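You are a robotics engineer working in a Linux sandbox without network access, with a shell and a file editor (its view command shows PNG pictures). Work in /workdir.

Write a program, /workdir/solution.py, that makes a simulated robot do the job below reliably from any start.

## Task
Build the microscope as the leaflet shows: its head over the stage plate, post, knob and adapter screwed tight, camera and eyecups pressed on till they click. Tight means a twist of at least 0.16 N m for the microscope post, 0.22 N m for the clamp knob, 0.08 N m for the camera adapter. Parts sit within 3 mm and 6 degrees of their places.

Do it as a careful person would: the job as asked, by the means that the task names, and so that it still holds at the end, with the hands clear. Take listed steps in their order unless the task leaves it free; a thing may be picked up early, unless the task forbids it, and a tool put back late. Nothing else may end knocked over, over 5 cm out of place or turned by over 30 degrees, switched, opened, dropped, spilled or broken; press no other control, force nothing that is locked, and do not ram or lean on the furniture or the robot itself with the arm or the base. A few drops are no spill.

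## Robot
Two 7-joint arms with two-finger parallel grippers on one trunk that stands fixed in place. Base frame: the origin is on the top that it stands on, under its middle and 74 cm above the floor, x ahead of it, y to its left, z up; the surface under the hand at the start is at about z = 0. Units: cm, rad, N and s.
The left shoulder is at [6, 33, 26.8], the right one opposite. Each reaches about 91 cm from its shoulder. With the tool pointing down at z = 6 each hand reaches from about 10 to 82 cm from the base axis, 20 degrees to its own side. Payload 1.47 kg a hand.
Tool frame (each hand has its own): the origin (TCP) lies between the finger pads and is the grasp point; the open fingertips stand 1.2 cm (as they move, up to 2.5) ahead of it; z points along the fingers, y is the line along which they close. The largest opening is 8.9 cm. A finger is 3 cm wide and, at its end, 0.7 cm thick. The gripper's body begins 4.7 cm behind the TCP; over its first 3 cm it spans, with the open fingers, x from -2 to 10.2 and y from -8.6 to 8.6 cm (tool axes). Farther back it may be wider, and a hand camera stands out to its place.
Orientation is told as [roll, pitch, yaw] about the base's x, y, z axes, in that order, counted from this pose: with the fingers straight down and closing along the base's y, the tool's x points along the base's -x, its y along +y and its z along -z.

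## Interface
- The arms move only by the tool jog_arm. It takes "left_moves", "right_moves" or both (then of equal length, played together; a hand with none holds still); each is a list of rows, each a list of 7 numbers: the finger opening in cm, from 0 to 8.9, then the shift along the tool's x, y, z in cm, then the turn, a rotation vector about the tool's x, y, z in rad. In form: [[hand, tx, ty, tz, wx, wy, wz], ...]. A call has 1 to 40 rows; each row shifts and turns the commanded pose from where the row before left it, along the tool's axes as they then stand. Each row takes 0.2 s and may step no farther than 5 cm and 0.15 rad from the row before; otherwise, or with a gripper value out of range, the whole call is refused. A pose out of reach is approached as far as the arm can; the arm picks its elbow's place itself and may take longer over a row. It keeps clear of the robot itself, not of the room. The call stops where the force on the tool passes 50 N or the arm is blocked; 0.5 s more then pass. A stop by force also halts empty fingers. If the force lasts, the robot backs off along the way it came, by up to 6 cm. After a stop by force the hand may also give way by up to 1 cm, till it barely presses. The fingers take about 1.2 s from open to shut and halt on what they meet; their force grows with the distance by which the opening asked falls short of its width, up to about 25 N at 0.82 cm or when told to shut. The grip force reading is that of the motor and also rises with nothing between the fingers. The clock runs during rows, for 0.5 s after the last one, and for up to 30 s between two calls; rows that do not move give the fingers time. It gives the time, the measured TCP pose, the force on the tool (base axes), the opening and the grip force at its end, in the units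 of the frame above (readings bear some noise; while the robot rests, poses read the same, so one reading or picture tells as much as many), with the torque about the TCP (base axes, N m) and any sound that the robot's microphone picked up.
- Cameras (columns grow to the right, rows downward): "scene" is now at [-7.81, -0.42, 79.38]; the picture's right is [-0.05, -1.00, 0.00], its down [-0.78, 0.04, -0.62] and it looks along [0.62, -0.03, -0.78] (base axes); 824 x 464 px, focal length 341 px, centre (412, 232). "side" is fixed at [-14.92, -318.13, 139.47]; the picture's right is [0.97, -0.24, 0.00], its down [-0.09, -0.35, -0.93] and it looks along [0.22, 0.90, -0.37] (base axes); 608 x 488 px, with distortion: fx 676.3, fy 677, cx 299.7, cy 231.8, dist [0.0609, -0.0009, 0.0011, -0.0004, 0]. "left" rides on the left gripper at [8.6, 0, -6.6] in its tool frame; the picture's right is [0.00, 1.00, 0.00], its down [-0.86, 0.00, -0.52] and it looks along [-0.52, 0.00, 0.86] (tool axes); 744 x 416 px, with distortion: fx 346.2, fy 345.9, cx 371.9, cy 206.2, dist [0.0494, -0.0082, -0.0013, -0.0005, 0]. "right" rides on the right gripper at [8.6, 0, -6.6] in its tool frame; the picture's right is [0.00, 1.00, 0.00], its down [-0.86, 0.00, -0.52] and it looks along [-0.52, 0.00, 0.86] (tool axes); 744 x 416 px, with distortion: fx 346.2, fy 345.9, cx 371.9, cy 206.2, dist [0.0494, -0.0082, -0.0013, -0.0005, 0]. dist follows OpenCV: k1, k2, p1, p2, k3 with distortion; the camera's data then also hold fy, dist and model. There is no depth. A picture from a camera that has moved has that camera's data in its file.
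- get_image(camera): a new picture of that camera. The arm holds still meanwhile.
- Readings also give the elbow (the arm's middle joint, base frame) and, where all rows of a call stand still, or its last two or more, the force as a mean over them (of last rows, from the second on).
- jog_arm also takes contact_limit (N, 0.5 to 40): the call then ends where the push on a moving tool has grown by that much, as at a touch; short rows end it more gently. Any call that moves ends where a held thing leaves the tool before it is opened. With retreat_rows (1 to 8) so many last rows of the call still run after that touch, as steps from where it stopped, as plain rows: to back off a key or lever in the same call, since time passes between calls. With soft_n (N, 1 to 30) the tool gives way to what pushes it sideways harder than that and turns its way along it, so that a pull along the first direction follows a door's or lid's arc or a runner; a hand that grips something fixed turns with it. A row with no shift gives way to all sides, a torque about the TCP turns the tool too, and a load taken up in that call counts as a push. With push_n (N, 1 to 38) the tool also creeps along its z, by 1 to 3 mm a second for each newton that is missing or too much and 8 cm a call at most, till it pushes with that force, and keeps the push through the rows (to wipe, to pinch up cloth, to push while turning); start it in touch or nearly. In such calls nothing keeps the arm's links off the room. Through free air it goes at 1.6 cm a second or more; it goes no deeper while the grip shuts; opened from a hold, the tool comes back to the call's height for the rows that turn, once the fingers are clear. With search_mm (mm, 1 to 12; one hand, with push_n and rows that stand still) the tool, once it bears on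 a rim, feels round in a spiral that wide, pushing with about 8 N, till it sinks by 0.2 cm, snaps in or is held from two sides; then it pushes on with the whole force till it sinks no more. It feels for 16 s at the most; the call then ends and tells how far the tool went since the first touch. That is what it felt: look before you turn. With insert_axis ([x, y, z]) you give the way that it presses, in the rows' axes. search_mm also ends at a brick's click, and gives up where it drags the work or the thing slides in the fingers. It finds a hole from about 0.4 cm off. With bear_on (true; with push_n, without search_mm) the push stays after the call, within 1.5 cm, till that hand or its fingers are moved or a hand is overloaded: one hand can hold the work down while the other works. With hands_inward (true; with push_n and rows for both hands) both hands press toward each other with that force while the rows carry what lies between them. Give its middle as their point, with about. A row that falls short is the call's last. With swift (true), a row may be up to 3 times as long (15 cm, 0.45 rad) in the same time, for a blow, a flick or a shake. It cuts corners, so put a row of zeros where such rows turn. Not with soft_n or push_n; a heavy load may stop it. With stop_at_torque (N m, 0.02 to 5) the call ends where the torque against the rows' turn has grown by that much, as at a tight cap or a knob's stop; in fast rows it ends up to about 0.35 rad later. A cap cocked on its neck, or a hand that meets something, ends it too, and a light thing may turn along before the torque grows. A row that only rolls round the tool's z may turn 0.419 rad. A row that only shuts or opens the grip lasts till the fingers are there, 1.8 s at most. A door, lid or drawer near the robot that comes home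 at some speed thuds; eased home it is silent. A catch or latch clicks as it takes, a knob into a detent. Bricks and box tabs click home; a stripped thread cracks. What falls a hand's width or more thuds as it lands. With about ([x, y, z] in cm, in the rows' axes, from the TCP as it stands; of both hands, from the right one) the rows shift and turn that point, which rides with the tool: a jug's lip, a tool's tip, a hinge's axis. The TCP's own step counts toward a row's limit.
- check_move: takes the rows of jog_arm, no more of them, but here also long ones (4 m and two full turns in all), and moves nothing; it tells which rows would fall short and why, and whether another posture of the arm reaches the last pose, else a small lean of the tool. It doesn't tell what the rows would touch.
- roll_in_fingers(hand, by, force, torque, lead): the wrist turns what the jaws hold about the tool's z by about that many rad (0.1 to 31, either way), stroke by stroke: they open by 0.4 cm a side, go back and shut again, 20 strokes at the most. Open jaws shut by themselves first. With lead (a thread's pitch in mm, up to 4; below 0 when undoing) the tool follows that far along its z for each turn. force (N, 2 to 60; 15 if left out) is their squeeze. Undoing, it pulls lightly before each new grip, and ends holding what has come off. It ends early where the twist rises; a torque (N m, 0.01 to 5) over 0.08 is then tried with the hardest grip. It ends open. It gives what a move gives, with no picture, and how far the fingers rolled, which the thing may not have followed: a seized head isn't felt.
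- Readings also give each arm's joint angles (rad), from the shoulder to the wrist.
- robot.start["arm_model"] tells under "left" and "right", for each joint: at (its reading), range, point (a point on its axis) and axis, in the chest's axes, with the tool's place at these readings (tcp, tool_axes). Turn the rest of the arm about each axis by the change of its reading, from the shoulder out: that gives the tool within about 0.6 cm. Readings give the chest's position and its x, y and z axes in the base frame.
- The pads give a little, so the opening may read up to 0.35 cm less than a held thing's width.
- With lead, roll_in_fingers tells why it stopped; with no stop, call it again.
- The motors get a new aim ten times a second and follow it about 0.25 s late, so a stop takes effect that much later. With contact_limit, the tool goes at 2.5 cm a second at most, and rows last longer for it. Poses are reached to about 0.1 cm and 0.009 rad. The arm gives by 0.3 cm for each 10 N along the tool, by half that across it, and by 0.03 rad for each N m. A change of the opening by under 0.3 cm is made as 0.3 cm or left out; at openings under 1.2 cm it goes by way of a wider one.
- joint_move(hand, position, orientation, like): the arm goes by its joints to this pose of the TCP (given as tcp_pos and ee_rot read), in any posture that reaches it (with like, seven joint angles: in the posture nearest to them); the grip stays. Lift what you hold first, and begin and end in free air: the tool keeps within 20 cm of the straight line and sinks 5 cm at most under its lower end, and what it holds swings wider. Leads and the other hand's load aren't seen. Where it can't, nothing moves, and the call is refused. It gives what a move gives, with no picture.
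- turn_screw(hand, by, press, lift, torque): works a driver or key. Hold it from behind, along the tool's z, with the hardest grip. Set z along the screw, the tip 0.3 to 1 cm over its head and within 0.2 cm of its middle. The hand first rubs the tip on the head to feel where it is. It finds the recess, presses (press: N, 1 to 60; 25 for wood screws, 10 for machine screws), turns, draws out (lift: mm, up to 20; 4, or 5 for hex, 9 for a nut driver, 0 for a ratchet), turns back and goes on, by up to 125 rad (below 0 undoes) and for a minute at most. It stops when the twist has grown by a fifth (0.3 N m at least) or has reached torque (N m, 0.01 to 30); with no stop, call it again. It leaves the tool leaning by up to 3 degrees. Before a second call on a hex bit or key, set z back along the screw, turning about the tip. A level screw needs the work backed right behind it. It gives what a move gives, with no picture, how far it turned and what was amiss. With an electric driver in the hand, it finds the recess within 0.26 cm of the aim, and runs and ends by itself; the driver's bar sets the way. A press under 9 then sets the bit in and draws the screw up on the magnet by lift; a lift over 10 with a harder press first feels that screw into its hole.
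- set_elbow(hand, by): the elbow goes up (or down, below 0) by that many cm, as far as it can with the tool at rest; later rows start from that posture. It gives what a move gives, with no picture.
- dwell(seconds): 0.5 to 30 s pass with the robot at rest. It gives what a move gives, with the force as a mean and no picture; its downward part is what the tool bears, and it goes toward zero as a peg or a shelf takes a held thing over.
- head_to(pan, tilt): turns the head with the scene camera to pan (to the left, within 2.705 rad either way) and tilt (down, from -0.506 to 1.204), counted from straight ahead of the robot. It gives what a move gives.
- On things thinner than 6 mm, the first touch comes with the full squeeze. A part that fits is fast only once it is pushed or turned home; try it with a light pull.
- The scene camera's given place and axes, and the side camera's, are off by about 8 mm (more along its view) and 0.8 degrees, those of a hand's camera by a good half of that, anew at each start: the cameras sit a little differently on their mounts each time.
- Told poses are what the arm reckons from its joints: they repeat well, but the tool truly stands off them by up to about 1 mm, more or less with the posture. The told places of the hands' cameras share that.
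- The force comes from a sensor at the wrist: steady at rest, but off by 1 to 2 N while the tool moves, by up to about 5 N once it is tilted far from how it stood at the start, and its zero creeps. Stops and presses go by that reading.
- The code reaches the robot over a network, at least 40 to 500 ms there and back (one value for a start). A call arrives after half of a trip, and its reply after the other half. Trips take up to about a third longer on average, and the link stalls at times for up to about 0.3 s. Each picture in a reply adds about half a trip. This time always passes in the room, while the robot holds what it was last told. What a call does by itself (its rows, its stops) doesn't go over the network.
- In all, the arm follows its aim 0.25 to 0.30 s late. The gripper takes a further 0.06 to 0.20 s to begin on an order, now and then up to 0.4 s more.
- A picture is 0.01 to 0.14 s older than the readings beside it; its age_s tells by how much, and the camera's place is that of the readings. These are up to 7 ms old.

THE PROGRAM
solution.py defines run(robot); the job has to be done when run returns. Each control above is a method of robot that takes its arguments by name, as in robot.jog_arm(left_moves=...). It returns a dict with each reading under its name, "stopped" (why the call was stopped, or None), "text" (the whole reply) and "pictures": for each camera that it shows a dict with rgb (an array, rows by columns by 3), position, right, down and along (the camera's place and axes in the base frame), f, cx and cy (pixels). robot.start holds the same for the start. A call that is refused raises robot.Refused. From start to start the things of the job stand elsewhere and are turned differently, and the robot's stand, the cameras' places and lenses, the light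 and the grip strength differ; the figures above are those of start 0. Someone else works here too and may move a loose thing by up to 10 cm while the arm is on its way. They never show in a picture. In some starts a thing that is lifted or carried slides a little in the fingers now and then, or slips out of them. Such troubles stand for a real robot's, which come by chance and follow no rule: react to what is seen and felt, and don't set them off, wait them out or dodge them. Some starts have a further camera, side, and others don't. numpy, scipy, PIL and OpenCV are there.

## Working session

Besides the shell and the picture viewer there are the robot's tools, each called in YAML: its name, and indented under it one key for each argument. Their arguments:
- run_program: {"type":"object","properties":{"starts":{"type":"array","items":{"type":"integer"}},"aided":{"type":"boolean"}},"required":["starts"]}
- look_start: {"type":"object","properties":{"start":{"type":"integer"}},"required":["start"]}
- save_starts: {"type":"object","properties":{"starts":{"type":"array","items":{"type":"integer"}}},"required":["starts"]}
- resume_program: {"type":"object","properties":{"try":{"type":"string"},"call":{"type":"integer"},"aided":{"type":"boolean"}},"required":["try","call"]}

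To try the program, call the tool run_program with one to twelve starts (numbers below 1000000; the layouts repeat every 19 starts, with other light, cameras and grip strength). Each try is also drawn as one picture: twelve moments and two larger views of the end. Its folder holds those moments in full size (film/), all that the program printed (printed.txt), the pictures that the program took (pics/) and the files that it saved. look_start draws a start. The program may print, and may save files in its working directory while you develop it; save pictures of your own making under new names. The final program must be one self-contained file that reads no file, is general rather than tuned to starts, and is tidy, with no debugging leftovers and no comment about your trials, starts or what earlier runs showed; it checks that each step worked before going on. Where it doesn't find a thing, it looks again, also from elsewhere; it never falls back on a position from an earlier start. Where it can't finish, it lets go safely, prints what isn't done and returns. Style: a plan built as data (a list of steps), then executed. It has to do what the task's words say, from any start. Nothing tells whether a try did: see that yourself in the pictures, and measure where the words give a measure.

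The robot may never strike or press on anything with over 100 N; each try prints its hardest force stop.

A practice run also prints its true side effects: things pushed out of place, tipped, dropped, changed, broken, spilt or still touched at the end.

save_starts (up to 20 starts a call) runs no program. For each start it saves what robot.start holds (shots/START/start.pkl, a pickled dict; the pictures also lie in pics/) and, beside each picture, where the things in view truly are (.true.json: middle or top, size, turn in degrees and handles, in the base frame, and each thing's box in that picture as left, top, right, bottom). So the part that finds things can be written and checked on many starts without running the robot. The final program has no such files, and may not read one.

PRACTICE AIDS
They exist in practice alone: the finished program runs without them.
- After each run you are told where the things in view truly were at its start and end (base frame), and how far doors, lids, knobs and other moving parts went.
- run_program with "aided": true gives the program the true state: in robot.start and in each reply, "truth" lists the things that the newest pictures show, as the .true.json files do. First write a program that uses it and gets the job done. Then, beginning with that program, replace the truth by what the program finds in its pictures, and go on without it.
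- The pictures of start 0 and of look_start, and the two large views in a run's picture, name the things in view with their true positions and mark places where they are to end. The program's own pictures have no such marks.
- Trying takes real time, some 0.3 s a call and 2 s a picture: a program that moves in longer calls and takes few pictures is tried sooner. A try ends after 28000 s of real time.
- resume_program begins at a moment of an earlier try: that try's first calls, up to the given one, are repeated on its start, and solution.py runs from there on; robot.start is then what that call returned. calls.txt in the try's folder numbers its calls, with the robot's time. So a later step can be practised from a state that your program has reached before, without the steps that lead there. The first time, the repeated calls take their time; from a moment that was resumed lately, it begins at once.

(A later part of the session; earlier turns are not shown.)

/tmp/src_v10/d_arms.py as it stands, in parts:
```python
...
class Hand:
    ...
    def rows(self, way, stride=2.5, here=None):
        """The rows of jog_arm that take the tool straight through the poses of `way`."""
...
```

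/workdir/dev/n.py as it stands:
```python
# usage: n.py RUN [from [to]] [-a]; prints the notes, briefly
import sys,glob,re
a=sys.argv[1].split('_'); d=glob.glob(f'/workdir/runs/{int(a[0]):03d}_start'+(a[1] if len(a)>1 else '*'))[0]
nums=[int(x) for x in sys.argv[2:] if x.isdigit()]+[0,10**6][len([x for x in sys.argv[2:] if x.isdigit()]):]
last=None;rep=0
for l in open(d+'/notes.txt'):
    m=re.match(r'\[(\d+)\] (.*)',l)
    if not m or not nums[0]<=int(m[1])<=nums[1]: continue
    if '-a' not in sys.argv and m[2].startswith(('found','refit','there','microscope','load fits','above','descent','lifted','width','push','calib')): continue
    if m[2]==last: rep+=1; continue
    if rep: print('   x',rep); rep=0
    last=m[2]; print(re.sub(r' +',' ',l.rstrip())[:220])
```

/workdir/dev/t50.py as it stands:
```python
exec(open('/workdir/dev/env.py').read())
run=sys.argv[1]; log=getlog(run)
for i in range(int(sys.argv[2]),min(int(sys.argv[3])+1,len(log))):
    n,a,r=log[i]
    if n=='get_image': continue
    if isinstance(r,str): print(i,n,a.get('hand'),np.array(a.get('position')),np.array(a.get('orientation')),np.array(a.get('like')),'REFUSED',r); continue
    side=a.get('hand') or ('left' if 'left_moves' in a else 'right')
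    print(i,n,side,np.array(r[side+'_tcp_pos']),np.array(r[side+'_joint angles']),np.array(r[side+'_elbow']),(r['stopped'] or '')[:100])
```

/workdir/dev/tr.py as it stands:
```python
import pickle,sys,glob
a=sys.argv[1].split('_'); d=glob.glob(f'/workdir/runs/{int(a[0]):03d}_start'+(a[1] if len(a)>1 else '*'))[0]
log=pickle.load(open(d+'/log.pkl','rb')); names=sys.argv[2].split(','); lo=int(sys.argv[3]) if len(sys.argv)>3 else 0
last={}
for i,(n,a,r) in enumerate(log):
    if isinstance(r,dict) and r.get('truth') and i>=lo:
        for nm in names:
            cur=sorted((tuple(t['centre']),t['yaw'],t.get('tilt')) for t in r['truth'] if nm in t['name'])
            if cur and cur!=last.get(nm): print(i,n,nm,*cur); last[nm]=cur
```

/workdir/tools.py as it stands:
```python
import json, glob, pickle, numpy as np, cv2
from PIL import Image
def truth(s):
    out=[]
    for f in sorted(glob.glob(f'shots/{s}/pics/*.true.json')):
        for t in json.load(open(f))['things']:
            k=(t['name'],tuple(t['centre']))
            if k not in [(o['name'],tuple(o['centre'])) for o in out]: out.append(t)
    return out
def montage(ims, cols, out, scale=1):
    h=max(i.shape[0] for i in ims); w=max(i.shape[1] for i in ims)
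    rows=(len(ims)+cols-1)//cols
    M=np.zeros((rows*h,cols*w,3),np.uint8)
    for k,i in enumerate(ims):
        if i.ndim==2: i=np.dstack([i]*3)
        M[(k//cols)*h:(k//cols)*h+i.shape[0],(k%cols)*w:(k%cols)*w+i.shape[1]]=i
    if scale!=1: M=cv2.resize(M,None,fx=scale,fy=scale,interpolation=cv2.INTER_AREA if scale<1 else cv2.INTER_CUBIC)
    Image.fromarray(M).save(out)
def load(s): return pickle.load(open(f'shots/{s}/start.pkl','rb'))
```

```bash
cd /workdir; ls; ls dev; python3 - <<'E'
import pickle,numpy as np
r=pickle.load(open('/tmp/rows.pkl','rb'))
print(len(r)); print(r[0])
E
```

```text
build.py
dev
pics
runs
shots
solution.py
src
start0
tools.py
armfit.py
ba.py
cam0.py
crops.py
cup.py
drops.py
ed.py
env.py
geo.py
geo1.py
geo2.py
geo3.py
geo4.py
geo5.py
geo6.py
kin0.py
lampworld0.pkl
lampworld11.pkl
lampworld17.pkl
lib0.py
lint.py
look1.py
m.py
main_arm.py
main_drop.py
main_resume.py
main_survey.py
mock.py
mounts0.pkl
n.py
pics.py
plate.py
rec.py
resume.py
sab.py
show.py
t1.py
t10.py
t11.py
t12.py
t13.py
t14.py
t15.py
t16.py
t17.py
t18.py
t19.py
t2.py
t20.py
t21.py
t22.py
t23.py
t24.py
t25.py
t26.py
t27.py
t28.py
t29.py
t3.py
t30.py
t31.py
t32.py
t33.py
t4.py
t40.py
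t41.py
t42.py
t43.py
t44.py
t45.py
t46.py
t47.py
t5.py
t50.py
t51.py
t52.py
t53.py
t6.py
t60.py
t61.py
t7.py
t8.py
t9.py
tr.py
v1.py
v10.py
v11.py
v12.py
v2.py
v3.py
v4.py
v5.py
v6.py
v7.py
v8.py
v9.py
weak.py
wipe.py
world0.pkl
world1.pkl
world10.pkl
world11.pkl
world13.pkl
world14.pkl
world15.pkl
world16.pkl
world17.pkl
world18.pkl
world2.pkl
world3.pkl
world4.pkl
world5.pkl
world6.pkl
world7.pkl
world8.pkl
world9.pkl
x1.py
x2.py
x3.py
x4.py
27
[('031_start72/', 2, array([0.499, 0.047, 0.257, 0.274, 0.131, 0.281, 0.551]), np.float64(7.383438480659489), np.float64(0.7471996219746746), 1.5000000000000002, False), ('031_start72/', 4, array([0.11 , 0.426, 0.52 , 0.201, 0.126, 0.168, 0.386]), np.float64(25.70584805428954), np.float64(0.7945979266528252), 2.3, False), ('031_start72/', 18, array([0.124, 0.15 , 0.103, 0.081, 0.25 , 0.039, 2.304]), np.float64(6.0712013229527315), np.float64(2.2145846775462905), 3.400000000000002, False), ('031_start72/', 22, array([0.232, 0.516, 0.252, 0.166, 0.07 , 0.194, 2.075]), np.float64(33.79562954418702), np.float64(1.541982016604046), 3.1999999999999957, False), ('031_start72/', 35, array([0.048, 0.121, 0.042, 0.081, 0.152, 0.033, 2.412]), np.float64(4.839970748002303), np.float64(2.3693266780656774), 3.6000000000000014, False), ('031_start72/', 39, array([0.351, 0.426, 0.036, 0.428, 0.185, 0.042, 2.138]), np.float64(30.02195135752592), np.float64(1.850763632175888), 3.200000000000003, False), ('031_start72/', 42, array([0.365, 0.358, 0.029, 0.738, 0.56 , 0.058, 0.899]), np.float64(22.45877846304016), np.float64(1.6680631832414081), 2.0999999999999943, False), ('031_start72/', 55, array([0.007, 0.114, 0.005, 0.083, 0.005, 0.197, 0.002]), np.float64(7.908550230466848), np.float64(0.001801848148828131), 1.9000000000000057, True), ('031_start72/',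 69, array([0.793, 0.456, 0.086, 0.1  , 0.115, 0.309, 0.274]), np.float64(31.671969211174883), np.float64(1.0139055057184387), 1.6999999999999886, False), ('031_start72/', 71, array([0.11 , 0.616, 0.296, 0.143, 0.08 , 0.511, 0.145]), np.float64(33.738075996726664), np.float64(0.4317041393945174), 2.3999999999999773, False), ('031_start72/', 78, array([0.097, 0.046, 0.02 , 0.276, 0.935, 0.091, 1.235]), np.float64(7.868492917138362), np.float64(0.6206986067525977), 2.200000000000017, False), ('031_start72/', 87, array([1.000e-03, 1.100e-01, 1.900e-02, 1.600e-02, 7.610e-01, 4.230e-01,
       1.248e+00]), np.float64(17.142048062706916), np.float64(1.240742472853106), 2.3000000000000114, True), ('031_start72/', 103, array([0.555, 0.044, 0.044, 0.267, 0.17 , 0.681, 0.014]), np.float64(39.08386405757666), np.float64(0.650778032898226), 1.6000000000000227, False), ('031_start72/', 117, array([0.511, 0.478, 0.502, 0.417, 0.706, 0.865, 2.539]), np.float64(59.06703258281501), np.float64(4.054534156861758), 3.9000000000000057, True), ('031_start72/', 131, array([0.098, 0.092, 0.01 , 0.264, 0.616, 0.127, 0.637]), np.float64(5.9747188930292285), np.float64(1.355194497688076), 1.5999999999999943, False), ('031_start72/', 140, array([0.281, 0.119, 0.117, 0.04 , 0.868, 0.051, 0.204]), np.float64(13.62299330749019), np.float64(0.9782885508668255), 1.8999999999999773, True), ('031_start72/', 141, array([0.181, 0.125, 0.218, 0.035, 0.869, 0.05 , 0.204]), np.float64(17.51802375813623), np.float64(0.9774296402752976), 1.8000000000000114, True), ('031_start72/', 142, array([0.035, 0.298, 0.012, 0.068, 0.424, 0.185, 0.518]), np.float64(16.244268583662127), np.float64(0.05611162257952397), 1.5, True), ('031_start72/', 152, array([0.117, 0.113, 0.066, 0.221, 0.609, 0.143, 0.141]), np.float64(6.873527975953194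), np.float64(0.8865415580692414), 1.5, False), ('031_start72/', 153, array([0.225, 0.11 , 0.044, 0.217, 0.592, 0.142, 0.154]), np.float64(2.7694180642402557), np.float64(0.8463715641815132), 1.6000000000000227, False), ('031_start72/', 158, array([0.256, 0.485, 0.481, 0.082, 0.153, 0.353, 0.035]), np.float64(25.761995263674024), np.float64(0.3436926482005621), 1.3999999999999773, False), ('031_start72/', 160, array([0.726, 0.473, 0.017, 0.188, 0.021, 0.389, 0.172]), np.float64(45.72438146344484), np.float64(0.5309460521797165), 2.6000000000000227, False), ('031_start72/', 167, array([0.25 , 0.08 , 0.014, 0.185, 0.592, 0.149, 0.102]), np.float64(9.157949657121836), np.float64(0.702511279532665), 1.5, False), ('031_start72/', 168, array([0.051, 0.145, 0.038, 0.012, 0.157, 0.089, 0.192]), np.float64(7.93692044469395), np.float64(0.012073390069461098), 1.1999999999999886, False), ('031_start72/', 177, array([0.645, 0.037, 0.028, 0.189, 0.353, 0.344, 0.686]), np.float64(41.41435872128379), np.float64(0.9567377306041839), 2.5, True), ('031_start72/', 178, array([0.667, 0.038, 0.003, 0.19 , 0.342, 0.351, 0.68 ]), np.float64(26.25538128485118), np.float64(1.014736284429574), 2.3999999999999773, True), ('031_start72/', 200, array([0.505, 0.34 , 0.018, 0.111, 0.012, 0.228, 0.004]), np.float64(21.4753782209387), np.float64(0.5239617719280443), 1.6000000000000227, True), ('031_start72/', 201, array([0.426, 0.337, 0.104, 0.105, 0.003, 0.236, 0.002]), np.float64(26.369254707042206), np.float64(0.5279616814755428), 1.5, True), ('031_start72/', 232, array([0.424, 0.096, 0.017, 0.153, 0.014, 0.218, 0.124]), np.float64(23.37264140122032), np.float64(0.44982675167598335), 2.2000000000000455, True), ('031_start72/', 252, array([0.677, 0.417, 0.074, 0.161, 0.078, 0.167, 0.19 ]), np.float64(28.56803200407914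), np.float64(0.4236674760786544), 2.2999999999999545, False), ('031_start72/', 268, array([0.166, 0.405, 0.075, 0.204, 0.005, 0.188, 0.248]), np.float64(19.17082694187411), np.float64(0.019209815938331626), 1.3999999999999773, True), ('031_start72/', 362, array([0.025, 0.121, 0.077, 0.494, 0.007, 0.349, 0.201]), np.float64(14.62022705408313), np.float64(0.1026946180332338), 1.400000000000091, True), ('031_start72/', 363, array([0.293, 0.298, 0.063, 0.016, 0.004, 0.242, 0.009]), np.float64(18.472549418529717), np.float64(0.22453630877138162), 1.1999999999999318, True), ('031_start72/', 379, array([0.282, 0.52 , 0.283, 0.039, 0.02 , 0.394, 0.317]), np.float64(25.866092985548327), np.float64(0.451329103262711), 1.5, False), ('031_start72/', 393, array([0.494, 0.115, 0.559, 0.103, 0.035, 0.201, 1.742]), np.float64(55.98136195685967), np.float64(2.646467405283404), 3.0, True), ('031_start72/', 394, array([0.014, 0.11 , 0.004, 0.27 , 0.021, 0.356, 0.142]), np.float64(16.165136378930256), np.float64(0.01691380695999724), 1.5, True), ('031_start72/', 404, array([0.015, 0.054, 0.017, 0.079, 0.011, 0.028, 1.529]), np.float64(2.035320124243145), np.float64(1.5565850323304566), 2.599999999999909, False), ('031_start72/', 415, array([0.363, 0.359, 0.049, 0.185, 0.038, 0.185, 0.094]), np.float64(26.351394251827244), np.float64(0.5171165426416025), 1.5, True), ('031_start72/', 430, array([0.041, 0.298, 0.004, 0.034, 0.002, 0.262, 0.03 ]), np.float64(15.331630915568587), np.float64(0.003519626666874823), 1.2999999999999545, False), ('031_start72/', 444, array([0.368, 0.309, 0.004, 0.223, 0.03 , 0.106, 0.443]), np.float64(24.155784561374006), np.float64(0.8085469489553392), 1.400000000000091, True), ('031_start72/', 476, array([0.197, 0.395, 0.056, 0.419, 0.232, 0.667, 2.492]), np.float64(29.209578087866014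), np.float64(2.738954102354468), 3.7000000000000455, True), ('031_start72/', 490, array([0.344, 0.507, 0.475, 0.351, 0.148, 0.103, 0.122]), np.float64(20.182543421318307), np.float64(0.3122306756379315), 2.400000000000091, False), ('031_start72/', 492, array([0.723, 0.187, 0.059, 0.117, 0.001, 0.092, 0.225]), np.float64(33.59717618362926), np.float64(1.0068422987961405), 1.900000000000091, False), ('031_start72/', 493, array([0.045, 0.665, 0.04 , 0.155, 0.153, 0.661, 0.009]), np.float64(31.757900841757852), np.float64(0.20656934369823543), 1.7999999999999545, False), ('031_start72/', 500, array([0.049, 0.058, 0.045, 0.018, 0.218, 0.079, 1.966]), np.float64(3.847280234108654), np.float64(1.8470433508086956), 3.1000000000001364, False), ('031_start72/', 509, array([0.841, 0.074, 0.003, 0.424, 1.038, 0.198, 1.703]), np.float64(25.367898715467636), np.float64(1.5059907033880535), 3.400000000000091, True), ('031_start72/', 510, array([0.023, 0.106, 0.004, 0.237, 0.007, 0.313, 0.149]), np.float64(15.282334732849232), np.float64(0.010101949363897753), 1.199999999999818, True), ('031_start72/', 525, array([0.255, 0.504, 0.314, 0.281, 0.253, 0.132, 0.054]), np.float64(21.076134080966547), np.float64(0.2853696331154038), 1.3999999999998636, False), ('031_start72/', 555, array([0.045, 0.096, 0.04 , 0.635, 0.064, 1.019, 0.304]), np.float64(11.79698706350965), np.float64(0.6083916449346255), 2.0, False), ('031_start72/', 556, array([0.087, 0.098, 0.004, 0.628, 0.012, 1.005, 0.345]), np.float64(10.67005078483124), np.float64(0.6441137069835318), 2.1000000000001364, False), ('031_start72/', 565, array([0.115, 0.042, 0.005, 0.654, 0.129, 0.974, 0.093]), np.float64(19.115345515760858), np.float64(0.41162298537263836), 2.0, True), ('031_start72/', 582, array([0.248, 0.519, 0.386, 0.382,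 0.132, 0.091, 0.014]), np.float64(20.279318201044877), np.float64(0.22204651500981107), 2.300000000000182, False), ('031_start72/', 584, array([0.838, 0.487, 0.059, 0.307, 0.061, 0.279, 0.25 ]), np.float64(49.15588498359574), np.float64(1.0638982951959548), 2.0, False), ('031_start72/', 585, array([0.077, 0.229, 0.007, 0.039, 0.   , 0.276, 0.051]), np.float64(15.303942088461909), np.float64(0.004089071563768019), 2.0, False), ('031_start72/', 592, array([0.127, 0.07 , 0.039, 0.009, 0.335, 0.066, 2.002]), np.float64(1.9054981168812215), np.float64(1.7454470194188554), 3.099999999999909, False), ('031_start72/', 601, array([0.084, 0.485, 0.094, 0.182, 0.495, 0.239, 0.881]), np.float64(21.598276119537573), np.float64(0.8651392558235612), 1.900000000000091, True), ('031_start72/', 602, array([0.586, 0.639, 0.082, 0.564, 0.161, 0.084, 0.01 ]), np.float64(39.47298437087593), np.float64(0.7186540052088127), 1.599999999999909, True), ('031_start72/', 620, array([0.52 , 0.501, 0.046, 0.467, 0.122, 0.017, 0.221]), np.float64(25.922691420211613), np.float64(0.29042915588539653), 2.300000000000182, False), ('031_start72/', 622, array([0.318, 0.52 , 0.326, 0.305, 0.33 , 0.12 , 0.219]), np.float64(20.422333331376915), np.float64(0.4006751463392143), 1.3999999999998636, False)]
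```

```bash
cd /workdir && python3 - <<'E'
import pickle,numpy as np
np.set_printoptions(precision=2,suppress=True,linewidth=200)
R=pickle.load(open('/tmp/rows.pkl','rb'))
tot=0;out=[]
for r in R:
    if len(r)<10: continue
    ex=np.array([x[5]-x[2].max()/0.9 for x in r])
    base=np.median(ex)
    tot+=len(r)
    for x,e in zip(r,ex):
        if e-base>0.45 and x[2].max()>0.75: out.append((x,e-base))
print(tot,len(out))
for x,e in out[:70]: print(x[0],x[1],x[2],round(x[3]),round(x[4],1),round(x[5],1),x[6],round(e,2))
E
```

```text
1512 64
031_start72/ 509 [0.84 0.07 0.   0.42 1.04 0.2  1.7 ] 25 1.5 3.4 True 0.58
031_start73/ 221 [0.56 0.08 0.   0.59 0.25 0.82 0.97] 31 1.7 3.2 True 1.15
031_start73/ 431 [0.66 0.31 0.05 0.82 0.01 0.54 0.35] 41 1.1 2.6 True 0.72
031_start73/ 473 [0.23 0.22 0.02 0.49 0.19 0.04 1.1 ] 13 0.8 2.9 True 0.72
031_start74/ 90 [0.51 0.11 0.02 0.05 0.03 0.11 0.85] 33 0.3 2.8 True 0.67
031_start74/ 114 [0.78 0.58 0.02 0.27 0.13 0.36 0.04] 41 0.7 2.7 False 0.65
031_start75/ 153 [0.77 0.59 0.02 0.29 0.12 0.34 0.03] 52 0.6 2.6 False 0.7
031_start75/ 167 [0.13 0.06 0.03 0.4  1.01 0.58 0.76] 21 0.9 2.9 True 0.73
031_start75/ 233 [0.81 0.53 0.07 0.4  0.05 0.23 0.33] 49 0.4 2.5 False 0.55
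031_start78/ 445 [0.47 0.05 0.04 0.15 0.02 0.1  1.03] 28 0.5 2.9 True 0.77
031_start78/ 462 [0.88 0.54 0.12 0.42 0.1  0.17 0.09] 50 0.7 2.7 False 0.73
031_start78/ 485 [0.9  0.4  0.11 0.16 0.07 0.36 0.03] 38 0.8 2.7 False 0.71
031_start78/ 594 [0.89 0.18 0.01 0.11 0.   0.1  0.09] 38 0.8 2.8 False 0.82
031_start78/ 668 [0.12 0.21 0.01 0.56 0.05 0.86 0.55] 10 0.9 2.7 False 0.75
031_start79/ 558 [0.01 0.08 0.02 0.33 0.11 0.75 0.35] 14 0.5 2.6 False 0.72
031_start79/ 569 [0.14 0.03 0.02 0.61 0.14 1.02 0.07] 20 0.4 3.0 True 0.82
031_start79/ 594 [0.14 0.01 0.01 0.37 0.29 0.86 0.17] 20 0.6 2.7 False 0.69
032_start76/ 134 [0.48 0.15 0.   0.37 0.69 0.24 0.92] 17 1.9 3.1 True 0.78
032_start76/ 420 [0.05 0.69 0.04 0.02 0.85 0.26 0.01] 33 1.0 3.0 False 0.75
032_start76/ 517 [0.12 0.37 0.02 0.62 0.59 0.76 0.66] 12 0.7 3.0 True 0.85
032_start81/ 18 [0.07 0.12 0.08 0.1  0.15 0.02 2.41] 5 2.4 8.4 False 4.67
032_start81/ 131 [0.89 0.51 0.08 0.09 0.22 0.49 0.22] 38 0.7 2.7 False 0.66
032_start81/ 209 [0.77 0.63 0.03 0.27 0.08 0.53 0.03] 46 0.8 2.6 False 0.69
032_start81/ 425 [0.05 0.02 0.02 0.06 0.01 0.03 1.53] 3 1.6 3.5 False 0.75
032_start81/ 534 [0.76 0.45 0.05 0.31 0.   0.13 0.08] 41 0.8 2.6 False 0.71
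032_start82/ 518 [0.23 0.83 0.07 0.47 0.02 0.31 0.07] 36 0.2 3.1 False 0.71
032_start83/ 144 [0.63 0.69 0.11 0.39 0.11 0.38 0.86] 43 0.5 3.0 False 0.78
032_start83/ 230 [0.79 0.55 0.09 0.32 0.09 0.3  0.04] 47 0.8 2.7 False 0.56
032_start83/ 615 [0.01 0.17 0.   0.39 0.04 0.85 0.1 ] 11 0.3 3.0 False 0.79
032_start84/ 363 [0.63 0.49 0.01 0.69 0.01 0.21 0.89] 32 1.5 2.7 True 0.67
032_start87/ 70 [0.44 0.78 0.07 0.5  0.23 0.36 0.27] 39 0.2 3.2 False 0.94
032_start87/ 73 [0.15 0.05 0.04 0.09 0.33 0.02 2.08] 7 2.4 4.5 False 0.79
032_start87/ 101 [0.38 0.49 0.02 0.81 0.65 0.09 1.3 ] 38 1.3 3.6 True 0.76
032_start87/ 151 [0.1  0.04 0.08 0.01 0.36 0.04 2.09] 6 2.4 4.5 False 0.78
037_start123 185 [0.1  0.04 0.02 0.67 0.15 1.   0.05] 15 0.4 2.9 True 0.82
037_start123 212 [0.12 0.08 0.01 0.56 0.11 1.   0.08] 15 0.4 2.8 True 0.71
037_start123 227 [0.06 0.   0.   0.38 0.16 0.8  0.74] 9 1.0 2.6 False 0.74
039_start118 547 [0.75 0.37 0.01 0.23 0.01 0.19 0.05] 31 0.7 2.5 False 0.71
039_start118 556 [0.84 0.71 0.01 0.54 0.23 0.23 0.04] 51 0.9 2.6 False 0.71
039_start119 164 [0.13 0.45 0.07 0.48 0.36 0.42 1.7 ] 22 2.2 3.3 True 0.46
039_start120 568 [0.11 0.01 0.03 0.63 0.39 1.03 0.18] 26 0.7 2.8 False 0.72
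039_start121 223 [0.87 0.53 0.02 0.13 0.24 0.55 0.02] 41 1.0 2.6 False 0.71
039_start121 246 [0.96 0.53 0.11 0.12 0.24 0.55 0.02] 59 1.1 2.7 False 0.72
039_start121 280 [0.83 0.53 0.02 0.13 0.24 0.55 0.03] 41 1.0 2.6 False 0.77
039_start121 302 [0.91 0.53 0.06 0.13 0.25 0.55 0.01] 59 1.2 2.6 False 0.67
039_start121 333 [0.14 0.12 0.01 0.23 0.47 0.21 1.91] 7 2.5 3.8 False 0.76
039_start121 336 [0.88 0.53 0.03 0.14 0.24 0.54 0.02] 41 1.0 2.6 False 0.71
039_start121 358 [0.93 0.52 0.08 0.13 0.24 0.55 0.02] 59 1.1 2.6 False 0.65
039_start121 414 [0.92 0.53 0.07 0.13 0.24 0.55 0.02] 59 1.2 2.6 False 0.67
039_start121 417 [0.12 0.13 0.04 0.24 0.49 0.23 1.9 ] 4 2.3 3.8 False 0.77
039_start128 340 [0.5  0.58 0.04 0.86 0.01 0.29 0.4 ] 32 0.9 2.6 True 0.8
039_start137 152 [0.14 0.21 0.09 0.52 0.53 0.54 1.41] 28 2.2 3.1 True 0.48
039_start137 357 [0.41 0.65 0.02 0.92 0.03 0.29 0.44] 29 0.0 2.9 True 0.82
043_start130 212 [0.02 0.01 0.01 0.01 0.09 0.01 1.57] 4 1.6 3.3 False 0.7
043_start130 576 [0.07 0.19 0.09 0.27 0.06 0.77 0.67] 7 0.7 2.5 False 0.78
043_start131 635 [0.05 0.1  0.01 0.52 0.13 1.11 0.04] 17 0.5 2.9 False 0.81
043_start133 81 [0.66 0.12 0.02 0.67 0.89 0.86 2.98] 40 2.9 5.3 True 1.06
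043_start133 219 [0.61 0.46 0.14 0.01 0.29 0.63 1.72] 57 2.0 4.0 True 1.16
043_start134 77 [0.14 0.04 0.25 0.33 0.24 0.75 0.08] 9 0.4 2.6 False 0.7
043_start134 102 [0.87 0.52 0.07 0.11 0.45 0.47 0.05] 36 1.1 2.8 False 0.77
043_start134 202 [0.52 0.27 0.01 0.15 0.4  0.67 0.77] 42 1.0 2.7 True 0.78
043_start135 72 [0.04 0.   0.04 0.   0.09 0.03 1.63] 1 1.6 3.4 False 0.75
043_start135 121 [0.84 0.49 0.05 0.18 0.26 0.3  0.01] 33 0.9 2.5 False 0.72
043_start135 216 [0.64 0.01 0.02 0.54 0.35 0.12 2.14] 54 2.4 3.9 True 0.67
```

```bash
cd /workdir && python3 dev/n.py 43_135 170 240 | cut -c1-220; python3 dev/tr.py 43_135 'post' 190 | head -30;  python3 dev/tr.py 43_135 'sleeve' 0 | head; python3 dev/t50.py 43_135 205 219; cat dev/env.py
```

```text
[170] leg lamp 3.45 right 7 0.00 [52.11 -4.41 2.31] True
[174] leg lamp 3.50 right 7 0.00 [52.11 -4.41 2.31] True
[183] load lamp [ 0.08 -0. 0.11] [-0.01 0. 0.01] sight 0.16 0.60
[187] load lamp [-0. -0.03 0. ] [-0. -0.03 0. ] sight -0.13 0.38
[188] == right lamp hover t 363.60
[189] load lamp [0.01 0. 0.01] [-0. 0. 0.] sight -0.16 0.36
[189] sight [0.01 0.09 0.01] 0.50
[189] sight [-0.09 0.08 0.02] 0.53
[192] press [ 0. -0.04 1.2 ] [-1.2 2. 3.1] 1.20
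[193] search it sank and bears again, or is held from two sides; the commanded pose is now the measured one [-0.07 0.03 -0.03] [-0.7 2.6 1. ] 1.20
[199] seated right lamp [-0.05 -0.07 0.06] [-1.23 2.95 -1.69] 0.63
[199] == post t 379.00
[199] leg post 4.75 right 6 0.00 [ 57.53 -34. 0.01] False
[203] leg post 4.90 right 6 0.00 [ 57.53 -34. 0.01] False
[214] load post [-0.05 0.02 -0.07] [-0. -0. 0.] sight -0.10 0.53
[216] HEARD thud
[217] load post [ 0.02 -0.01 0.03] [-0. 0.01 0. ] sight -0.00 0.47
[218] HEARD thud
[220] put down [0.05 0.03 0.03] [-2. 0.6 -0.1]
[222] leg post 0.07 right 0 0.00 [43.73 2.09 2.28] True
   x 1
[234] load post [0. 0.01 0. ] [0.01 0. 0. ] sight -0.09 0.31
[237] load post [0. 0.01 0. ] [ 0. -0. 0.] sight -0.13 0.45
[238] == post hover t 448.50
[239] load post [ 0. -0. 0.] [-0. 0. 0.] sight -0.12 0.43
[239] sight [-0.03 -0.12 0.02] 0.62
[239] sight [-0.02 -0.12 0.03] 0.73
190 jog_arm post ((51.3, 15.1, 2.4), 90.0, 90)
212 jog_arm post ((51.2, 15.1, 2.4), 90.0, 90)
213 jog_arm post ((51.1, 15.2, 7.5), 90.0, 90)
215 joint_move post ((51.2, 15.1, 33.5), 90.0, 90)
216 joint_move post ((57.4, -34.0, 13.9), -156.0, 1)
218 jog_arm post ((57.6, -34.0, 9.6), -156.0, 1)
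219 jog_arm post ((57.6, -34.0, 9.1), -156.0, 0)
221 jog_arm post ((57.5, -34.0, 9.1), -156.0, 0)
232 jog_arm post ((57.5, -34.1, 9.1), -156.0, 0)
233 jog_arm post ((57.5, -34.1, 14.0), -156.0, 0)
235 joint_move post ((43.7, 2.3, 24.6), -111.0, 1)
236 joint_move post ((43.8, 2.2, 16.6), -111.0, 1)
238 jog_arm post ((43.7, 2.1, 14.1), -111.0, 0)
240 jog_arm post ((43.8, 2.0, 13.0), -111.0, 1)
241 jog_arm post ((43.7, 2.0, 11.8), -112.0, 0)
243 roll_in_fingers post ((43.7, 2.0, 11.4), -92.0, 0)
244 roll_in_fingers post ((43.7, 2.0, 11.4), -107.0, 0)
0 start sleeve ((61.5, -13.5, 6.2), 90.0, 0)
216 joint_move sleeve ((78.9, -33.1, -60.5), 167.0, 177)
217 get_image sleeve ((77.3, -40.3, -65.3), 168.0, 106)
218 jog_arm sleeve ((73.5, -56.6, -72.4), 164.0, 90)
205 joint_move right [52.25  8.74 16.23] [ 0.83  0.5  -0.02  1.6  -0.33  0.96  1.62] [ 18.6  -19.29  50.1 ] 
206 joint_move right [44.98 15.23 17.26] [ 1.04  0.38 -0.01  1.86 -0.92  0.75  1.69] [ 13.9  -19.52  52.11] 
207 joint_move right [44.99 15.23  9.34] [ 1.02  0.52 -0.    1.87 -1.07  0.66  1.87] [ 16.01 -16.69  49.61] 
209 jog_arm right [47.26 15.15  6.59] [ 0.99  0.6  -0.02  1.82 -1.09  0.6   1.87] [ 17.59 -15.49  47.99] 
210 jog_arm right [49.63 15.15  3.83] [ 0.97  0.7  -0.04  1.74 -1.11  0.56  1.88] [ 19.1  -14.21  45.8 ] 
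212 jog_arm right [49.59 15.15  3.83] [ 0.97  0.7  -0.04  1.74 -1.11  0.56  1.88] [ 19.1  -14.21  45.8 ] 
213 jog_arm right [49.48 15.21  8.87] [ 0.95  0.59 -0.01  1.77 -1.04  0.62  1.77] [ 18.12 -16.09  48.2 ] 
215 joint_move right [49.56 15.09 34.88] [ 0.98  0.3   0.02  1.5  -0.66  1.05  1.26] [ 13.5  -21.6   53.21] 
216 joint_move right [ 57.11 -32.67  15.58] [ 0.34  0.3   0.    2.04 -1.01  1.17 -0.89] [ 19.   -28.4   53.21] 
218 jog_arm right [ 57.23 -32.7   11.3 ] [ 0.34  0.41 -0.01  2.03 -1.05  1.13 -0.81] [ 21.39 -27.51  51.67] 
219 jog_arm right [ 57.25 -32.67  10.75] [ 0.34  0.41 -0.01  2.04 -1.06  1.12 -0.79] [ 21.7 -27.4  51.5] stopped in row 9 (right hand): the force on the tool changed by as much as was asked; the commanded 
import sys,glob,os; os.chdir('/workdir'); sys.path.insert(0,'/workdir'); sys.path.insert(0,'/workdir/dev')
from tools import *
for _f in sorted(glob.glob('src/*.py')): exec(compile(open(_f).read(),_f,'exec'))
np.set_printoptions(precision=2,suppress=True,linewidth=200)
def overlay(v,items,size=400,pad=14,centre=None):
    O=[(Outline(v,S,T),T) for S,T in items]; pts=[o.locate(T)[0] for o,T in O if len(o.points)]
    if not pts: return np.zeros((size,size,3),np.uint8)
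    at=np.vstack(pts)
    lo=np.maximum(at.min(0)-pad,0).astype(int); hi=np.minimum(at.max(0)+pad,v.size).astype(int); k=size/max(hi-lo)
    im=cv2.resize((255*(v.raw[lo[1]:hi[1],lo[0]:hi[0]]/255.)**0.6).astype(np.uint8),None,fx=k,fy=k,interpolation=cv2.INTER_CUBIC)
    for p in at: cv2.circle(im,tuple((((p-lo)*k-0.5)*16).astype(int)),12,(255,40,0),-1,cv2.LINE_AA,4)
    return im
def rundir(run):
    a=str(run).split('_'); return glob.glob(f'/workdir/runs/{int(a[0]):03d}_start'+(a[1] if len(a)>1 else '*'))[0]
def getlog(run):
    d=rundir(run); log=pickle.load(open(d+'/log.pkl','rb'))
    files=sorted(f for f in glob.glob(d+'/pics/*.png') if not os.path.basename(f).startswith('000_')); files.sort(key=lambda f:int(os.path.basename(f).split('_')[0])); k=0
    k=len(files)-sum(len(r['pictures']) for n,a,r in log[1:] if isinstance(r,dict) and r.get('pictures'))
    class Lazy(dict):
        def __missing__(s,key):
            if key=='rgb': return np.array(Image.open(s['file']).convert('RGB'))
            raise KeyError(key)
    for c,p in list((log[0][2].get('pictures') or {}).items()): log[0][2]['pictures'][c]=Lazy(p,file=f'{d}/pics/000_{c}.png')
    for name,a,rep in log[1:]:
        if isinstance(rep,dict) and rep.get('pictures'):
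            for c,p in list(rep['pictures'].items()):
                rep['pictures'][c]=Lazy(p,file=files[k]); assert files[k].endswith(c+'.png'),(files[k],c); k+=1
    return log
def start_of(run): return int(rundir(run).split('start')[-1])
class Replay:
    class Refused(Exception): pass
    class End(BaseException): pass
    def __init__(s,run,upto=None): s.log=getlog(run); s.start=s.log[0][2]; s.n=0; s.upto=upto or len(s.log)-1
    def __getattr__(s,name):
        def call(**k):
            s.n+=1
            if s.n>s.upto: raise s.End('end')
            nm,a,rep=s.log[s.n]
            if nm!=name: raise s.End(f'diverged at {s.n}: {name} vs {nm}')
            if isinstance(rep,str): raise s.Refused(rep)
            return rep
        return call
def pics_of(log): return [(i,a['camera'],rep['pictures'][a['camera']],rep) for i,(n,a,rep) in enumerate(log) if n=='get_image']

SURVEYS=['6_0']+[f'7_{s}' for s in range(20,31)]+[f'8_{s}' for s in range(32,38)]
NAMES={'stage plate':'stage plate','spot lamp':'lamp','spacer sleeve':'sleeve','focus arm':'focus arm','microscope head':'head','eyepiece':'eyepiece','microscope post':'post','clamp knob':'knob','eyecup':'eyecup','camera adapter':'adapter','microscope camera':'camera','microscope leaflet':'leaflet','microscope base':'base'}
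def survey_data(run):
    log=getlog(run); r=Replay(run); readings=dict(r.start); hands={s:Hand(r,s,readings) for s in('left','right')}; views={'left':[],'right':[]}
    tr=truth(start_of(run)%19); b=[t for t in tr if 'base' in t['name']][0]['centre']
    for i,c,p,rep in pics_of(log)[:14]:
        v=View(p); v.tool=v.told@inverse(CAMERA_MOUNT); v.screens=[s.moved(v.tool) for s in finger_solids(8.9)]; views[c].append(v)
    for c,h in hands.items():
        base,st=calibrate(h,views[c][:3],pose((b[0]+1,b[1]-1,0.7)))
        for v in views[c][3:]: v.set_mount(h.mount); v.set_white(h.white)
    return list(hands.values()),views,base,tr

exec(open('dev/rec.py').read().split('class Recorder')[0])
def note(*a): print(*[_fmt(x) for x in a])
def checkpoint(job,name): pass
def job_at(run,name):
    log=getlog(run); st=pickle.load(open(rundir(run)+'/check.pkl','rb'))[name]
    start=log[0][2] if not os.path.exists(rundir(run)+'/origin.pkl') else pickle.load(open(rundir(run)+'/origin.pkl','rb'))[0]
    r=Replay(run); r.n=st['call']; return restore(r,st,start)
```

```bash
cd /workdir && grep -n "gripper_room\|load_room\|travel_room\|TRAVEL_ROOM\|LEAST_ROOM" src/*.py | cut -c1-200; cat dev/ed.py; cat dev/t10.py | head -60; cat dev/rec.py | head -80
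```

```text
src/e_bench.py:5:TRAVEL_ROOM, LEAST_ROOM = 2.0, 1.05
src/e_bench.py:56:    def gripper_room(self, tools, opening, but=(), extra=()):
src/e_bench.py:61:    def load_room(self, kind, poses, but=()):
src/e_bench.py:86:    def travel_room(self, hand, joints):
src/e_bench.py:89:        rooms = [self.mutual_room(hand, joints), self.arm_room(hand, joints) + 1, self.gripper_room(tools, hand.width)]
src/e_bench.py:91:            rooms.append(self.load_room(hand.load.kind, tools @ inverse(hand.grip)))
src/e_bench.py:108:        end_room = np.minimum(self.travel_room(hand, ends) - 0.3, room)
src/e_bench.py:117:            return (self.travel_room(hand, postures) >= wanted).all()
src/e_bench.py:138:        wishes = ((TRAVEL_ROOM, 0.25), (TRAVEL_ROOM, 0.03), (LEAST_ROOM, 0.03), (LEAST_ROOM, 0.03, DETOURS))
src/e_bench.py:170:        room = self.travel_room(hand, joints).min(1)
src/e_bench.py:171:        cost = cost + costs + 0.25 * np.abs(joints - hand.joints).sum(1) + 8 * ramp(room, TRAVEL_ROOM, LEAST_ROOM)
src/e_bench.py:172:        cost[room < LEAST_ROOM] = np.inf
src/g_grips.py:165:        return bench.gripper_room(np.concatenate(poses), opening, but).reshape(len(poses), -1).min(0)
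def sub(f,a,b):
    f='/workdir/src/'+f if not f.startswith(('/','dev')) else f
    s=open(f).read(); assert s.count(a)==1,(f,s.count(a),a); open(f,'w').write(s.replace(a,b))
def between_(f,a,b,new):
    f='/workdir/src/'+f; s=open(f).read(); i=s.index(a); j=s.index(b,i) if b else len(s); open(f,'w').write(s[:i]+new+s[j:])
from env import *
from t8 import world
import time
for s in map(int,sys.argv[1:]) if sys.argv[1:] else range(19):
    bench=world(s)
    if not bench: continue
    t0=time.time(); done={'base':bench.one('base')}; line=''
    for step in [s for s in PLAN if isinstance(s,Step)][:int(os.environ.get('N',14))]:
        goal=done[step.host].T@step.seat; lead=goal[:3,2]*(step.depth+1.5); line+=f' {step.kind[:4]}:'
        for k in range(5):
            things=[t for t in bench.all(step.kind) if not t.built]
            w=next_leg(bench,things,goal,lead,step.join=='screw')
            if w.cost<0: line+=f'[{w.thing.kind}]'
            if not np.isfinite(w.cost): line+='FAIL'; break
            line+=f"{w.hand.side[0].upper()}{np.degrees(np.arccos(-w.grip.T[2,2])):.0f}/{w.cost:.0f}"
            if w.T is goal: break
            w.thing.T=w.T; line+='^' if w.in_seat else '>'
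        th=w.thing if w.thing.kind==step.kind else things[0]
        th.T=goal; th.built=True; done[step.name]=th
    print(s,line,'%.0fs'%(time.time()-t0),flush=True)
import pickle as _pickle, time as _time, traceback as _tb
_REC=[None]; _CHECK={}; _NOTES=[]
np.set_printoptions(precision=2,suppress=True,linewidth=200)
def _fmt(a):
    if isinstance(a,(float,np.floating)): return '%.2f'%a
    return str(a).replace('\n',' / ')
def note(*a):
    _NOTES.append('[%d] '%(len(_REC[0].log)-1)+' '.join(_fmt(x) for x in a))
def rep(tag,hand,goal):
    note(tag,(hand.readings['stopped'] or '')[30:130],(inverse(goal)@hand.T@inverse(hand.grip))[:3,3],hand.reading('wrist_force'),hand.width,hand.sounds)
def checkpoint(job,name):
    ix={id(t):i for i,t in enumerate(job.bench.things)}
    _CHECK[name]=dict(call=len(_REC[0].log)-1,things=[(t.kind,t.T.copy(),t.built,t.sunk,t.rolled) for t in job.bench.things],built={k:ix[id(t)] for k,t in job.bench.built.items()},
        hands=[dict(bias=h.bias,mount=h.mount,white=h.white,correction=h.correction,opening=h.opening,loose_opening=h.loose_opening,least_width=h.least_width,load_width=h.load_width,grip=h.grip,load=ix.get(id(h.load))) for h in job.hands],readings={k:v for k,v in job.hands[0].readings.items() if k!='pictures'})
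    note('==',name,'t',job.hands[0].readings['t'])
def restore(robot,state,start):
    class R:
        def __getattr__(s,n): return getattr(robot,n)
    r=R(); r.start=start; job=Job(r); job.hands[0].readings.update(state['readings']); b=job.bench
    b.things=[Thing(*t) for t in state['things']]; b.built={k:b.things[i] for k,i in state['built'].items()}; b.set_room(pose(b.one('mat').T[:3,3]))
    for h,d in zip(job.hands,state['hands']):
        h.__dict__.update(d); h.load=None if d['load'] is None else b.things[d['load']]
    return job
class Recorder:
    """dev only: logs every call for offline replay"""
    def __init__(s, robot):
        s._r=robot; s.start=robot.start; s.Refused=robot.Refused; s.log=[('start',{},s._strip(robot.start))]
    def _strip(s,rep):
        rep=dict(rep)
        if rep.get('pictures'): rep['pictures']={c:{k:v for k,v in p.items() if k!='rgb'} for c,p in rep['pictures'].items()}
        return rep
    def __getattr__(s,name):
        f=getattr(s._r,name)
        def call(**k):
            try: rep=f(**k)
            except s._r.Refused as e:
                s.log.append((name,k,str(e))); raise
            s.log.append((name,k,s._strip(rep)))
            if rep.get('heard'): note('HEARD',rep['heard'])
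            if rep.get('stopped') and not any(w in rep['stopped'] for w in ('as was asked','torque asked','it sank')): note('STOP',name,rep['stopped'][:200])
            return rep
        return call
_run=run
def run(robot):
    r=_REC[0]=Recorder(robot)
    try: _run(r)
    except Exception: note(_tb.format_exc()[-500:]); print(_tb.format_exc()[-100:])
    finally:
        _pickle.dump(r.log,open('log.pkl','wb')); _pickle.dump(_CHECK,open('check.pkl','wb')); open('notes.txt','w').write('\n'.join(_NOTES)+'\n'); print('cpu %.0f'%_time.process_time())
```

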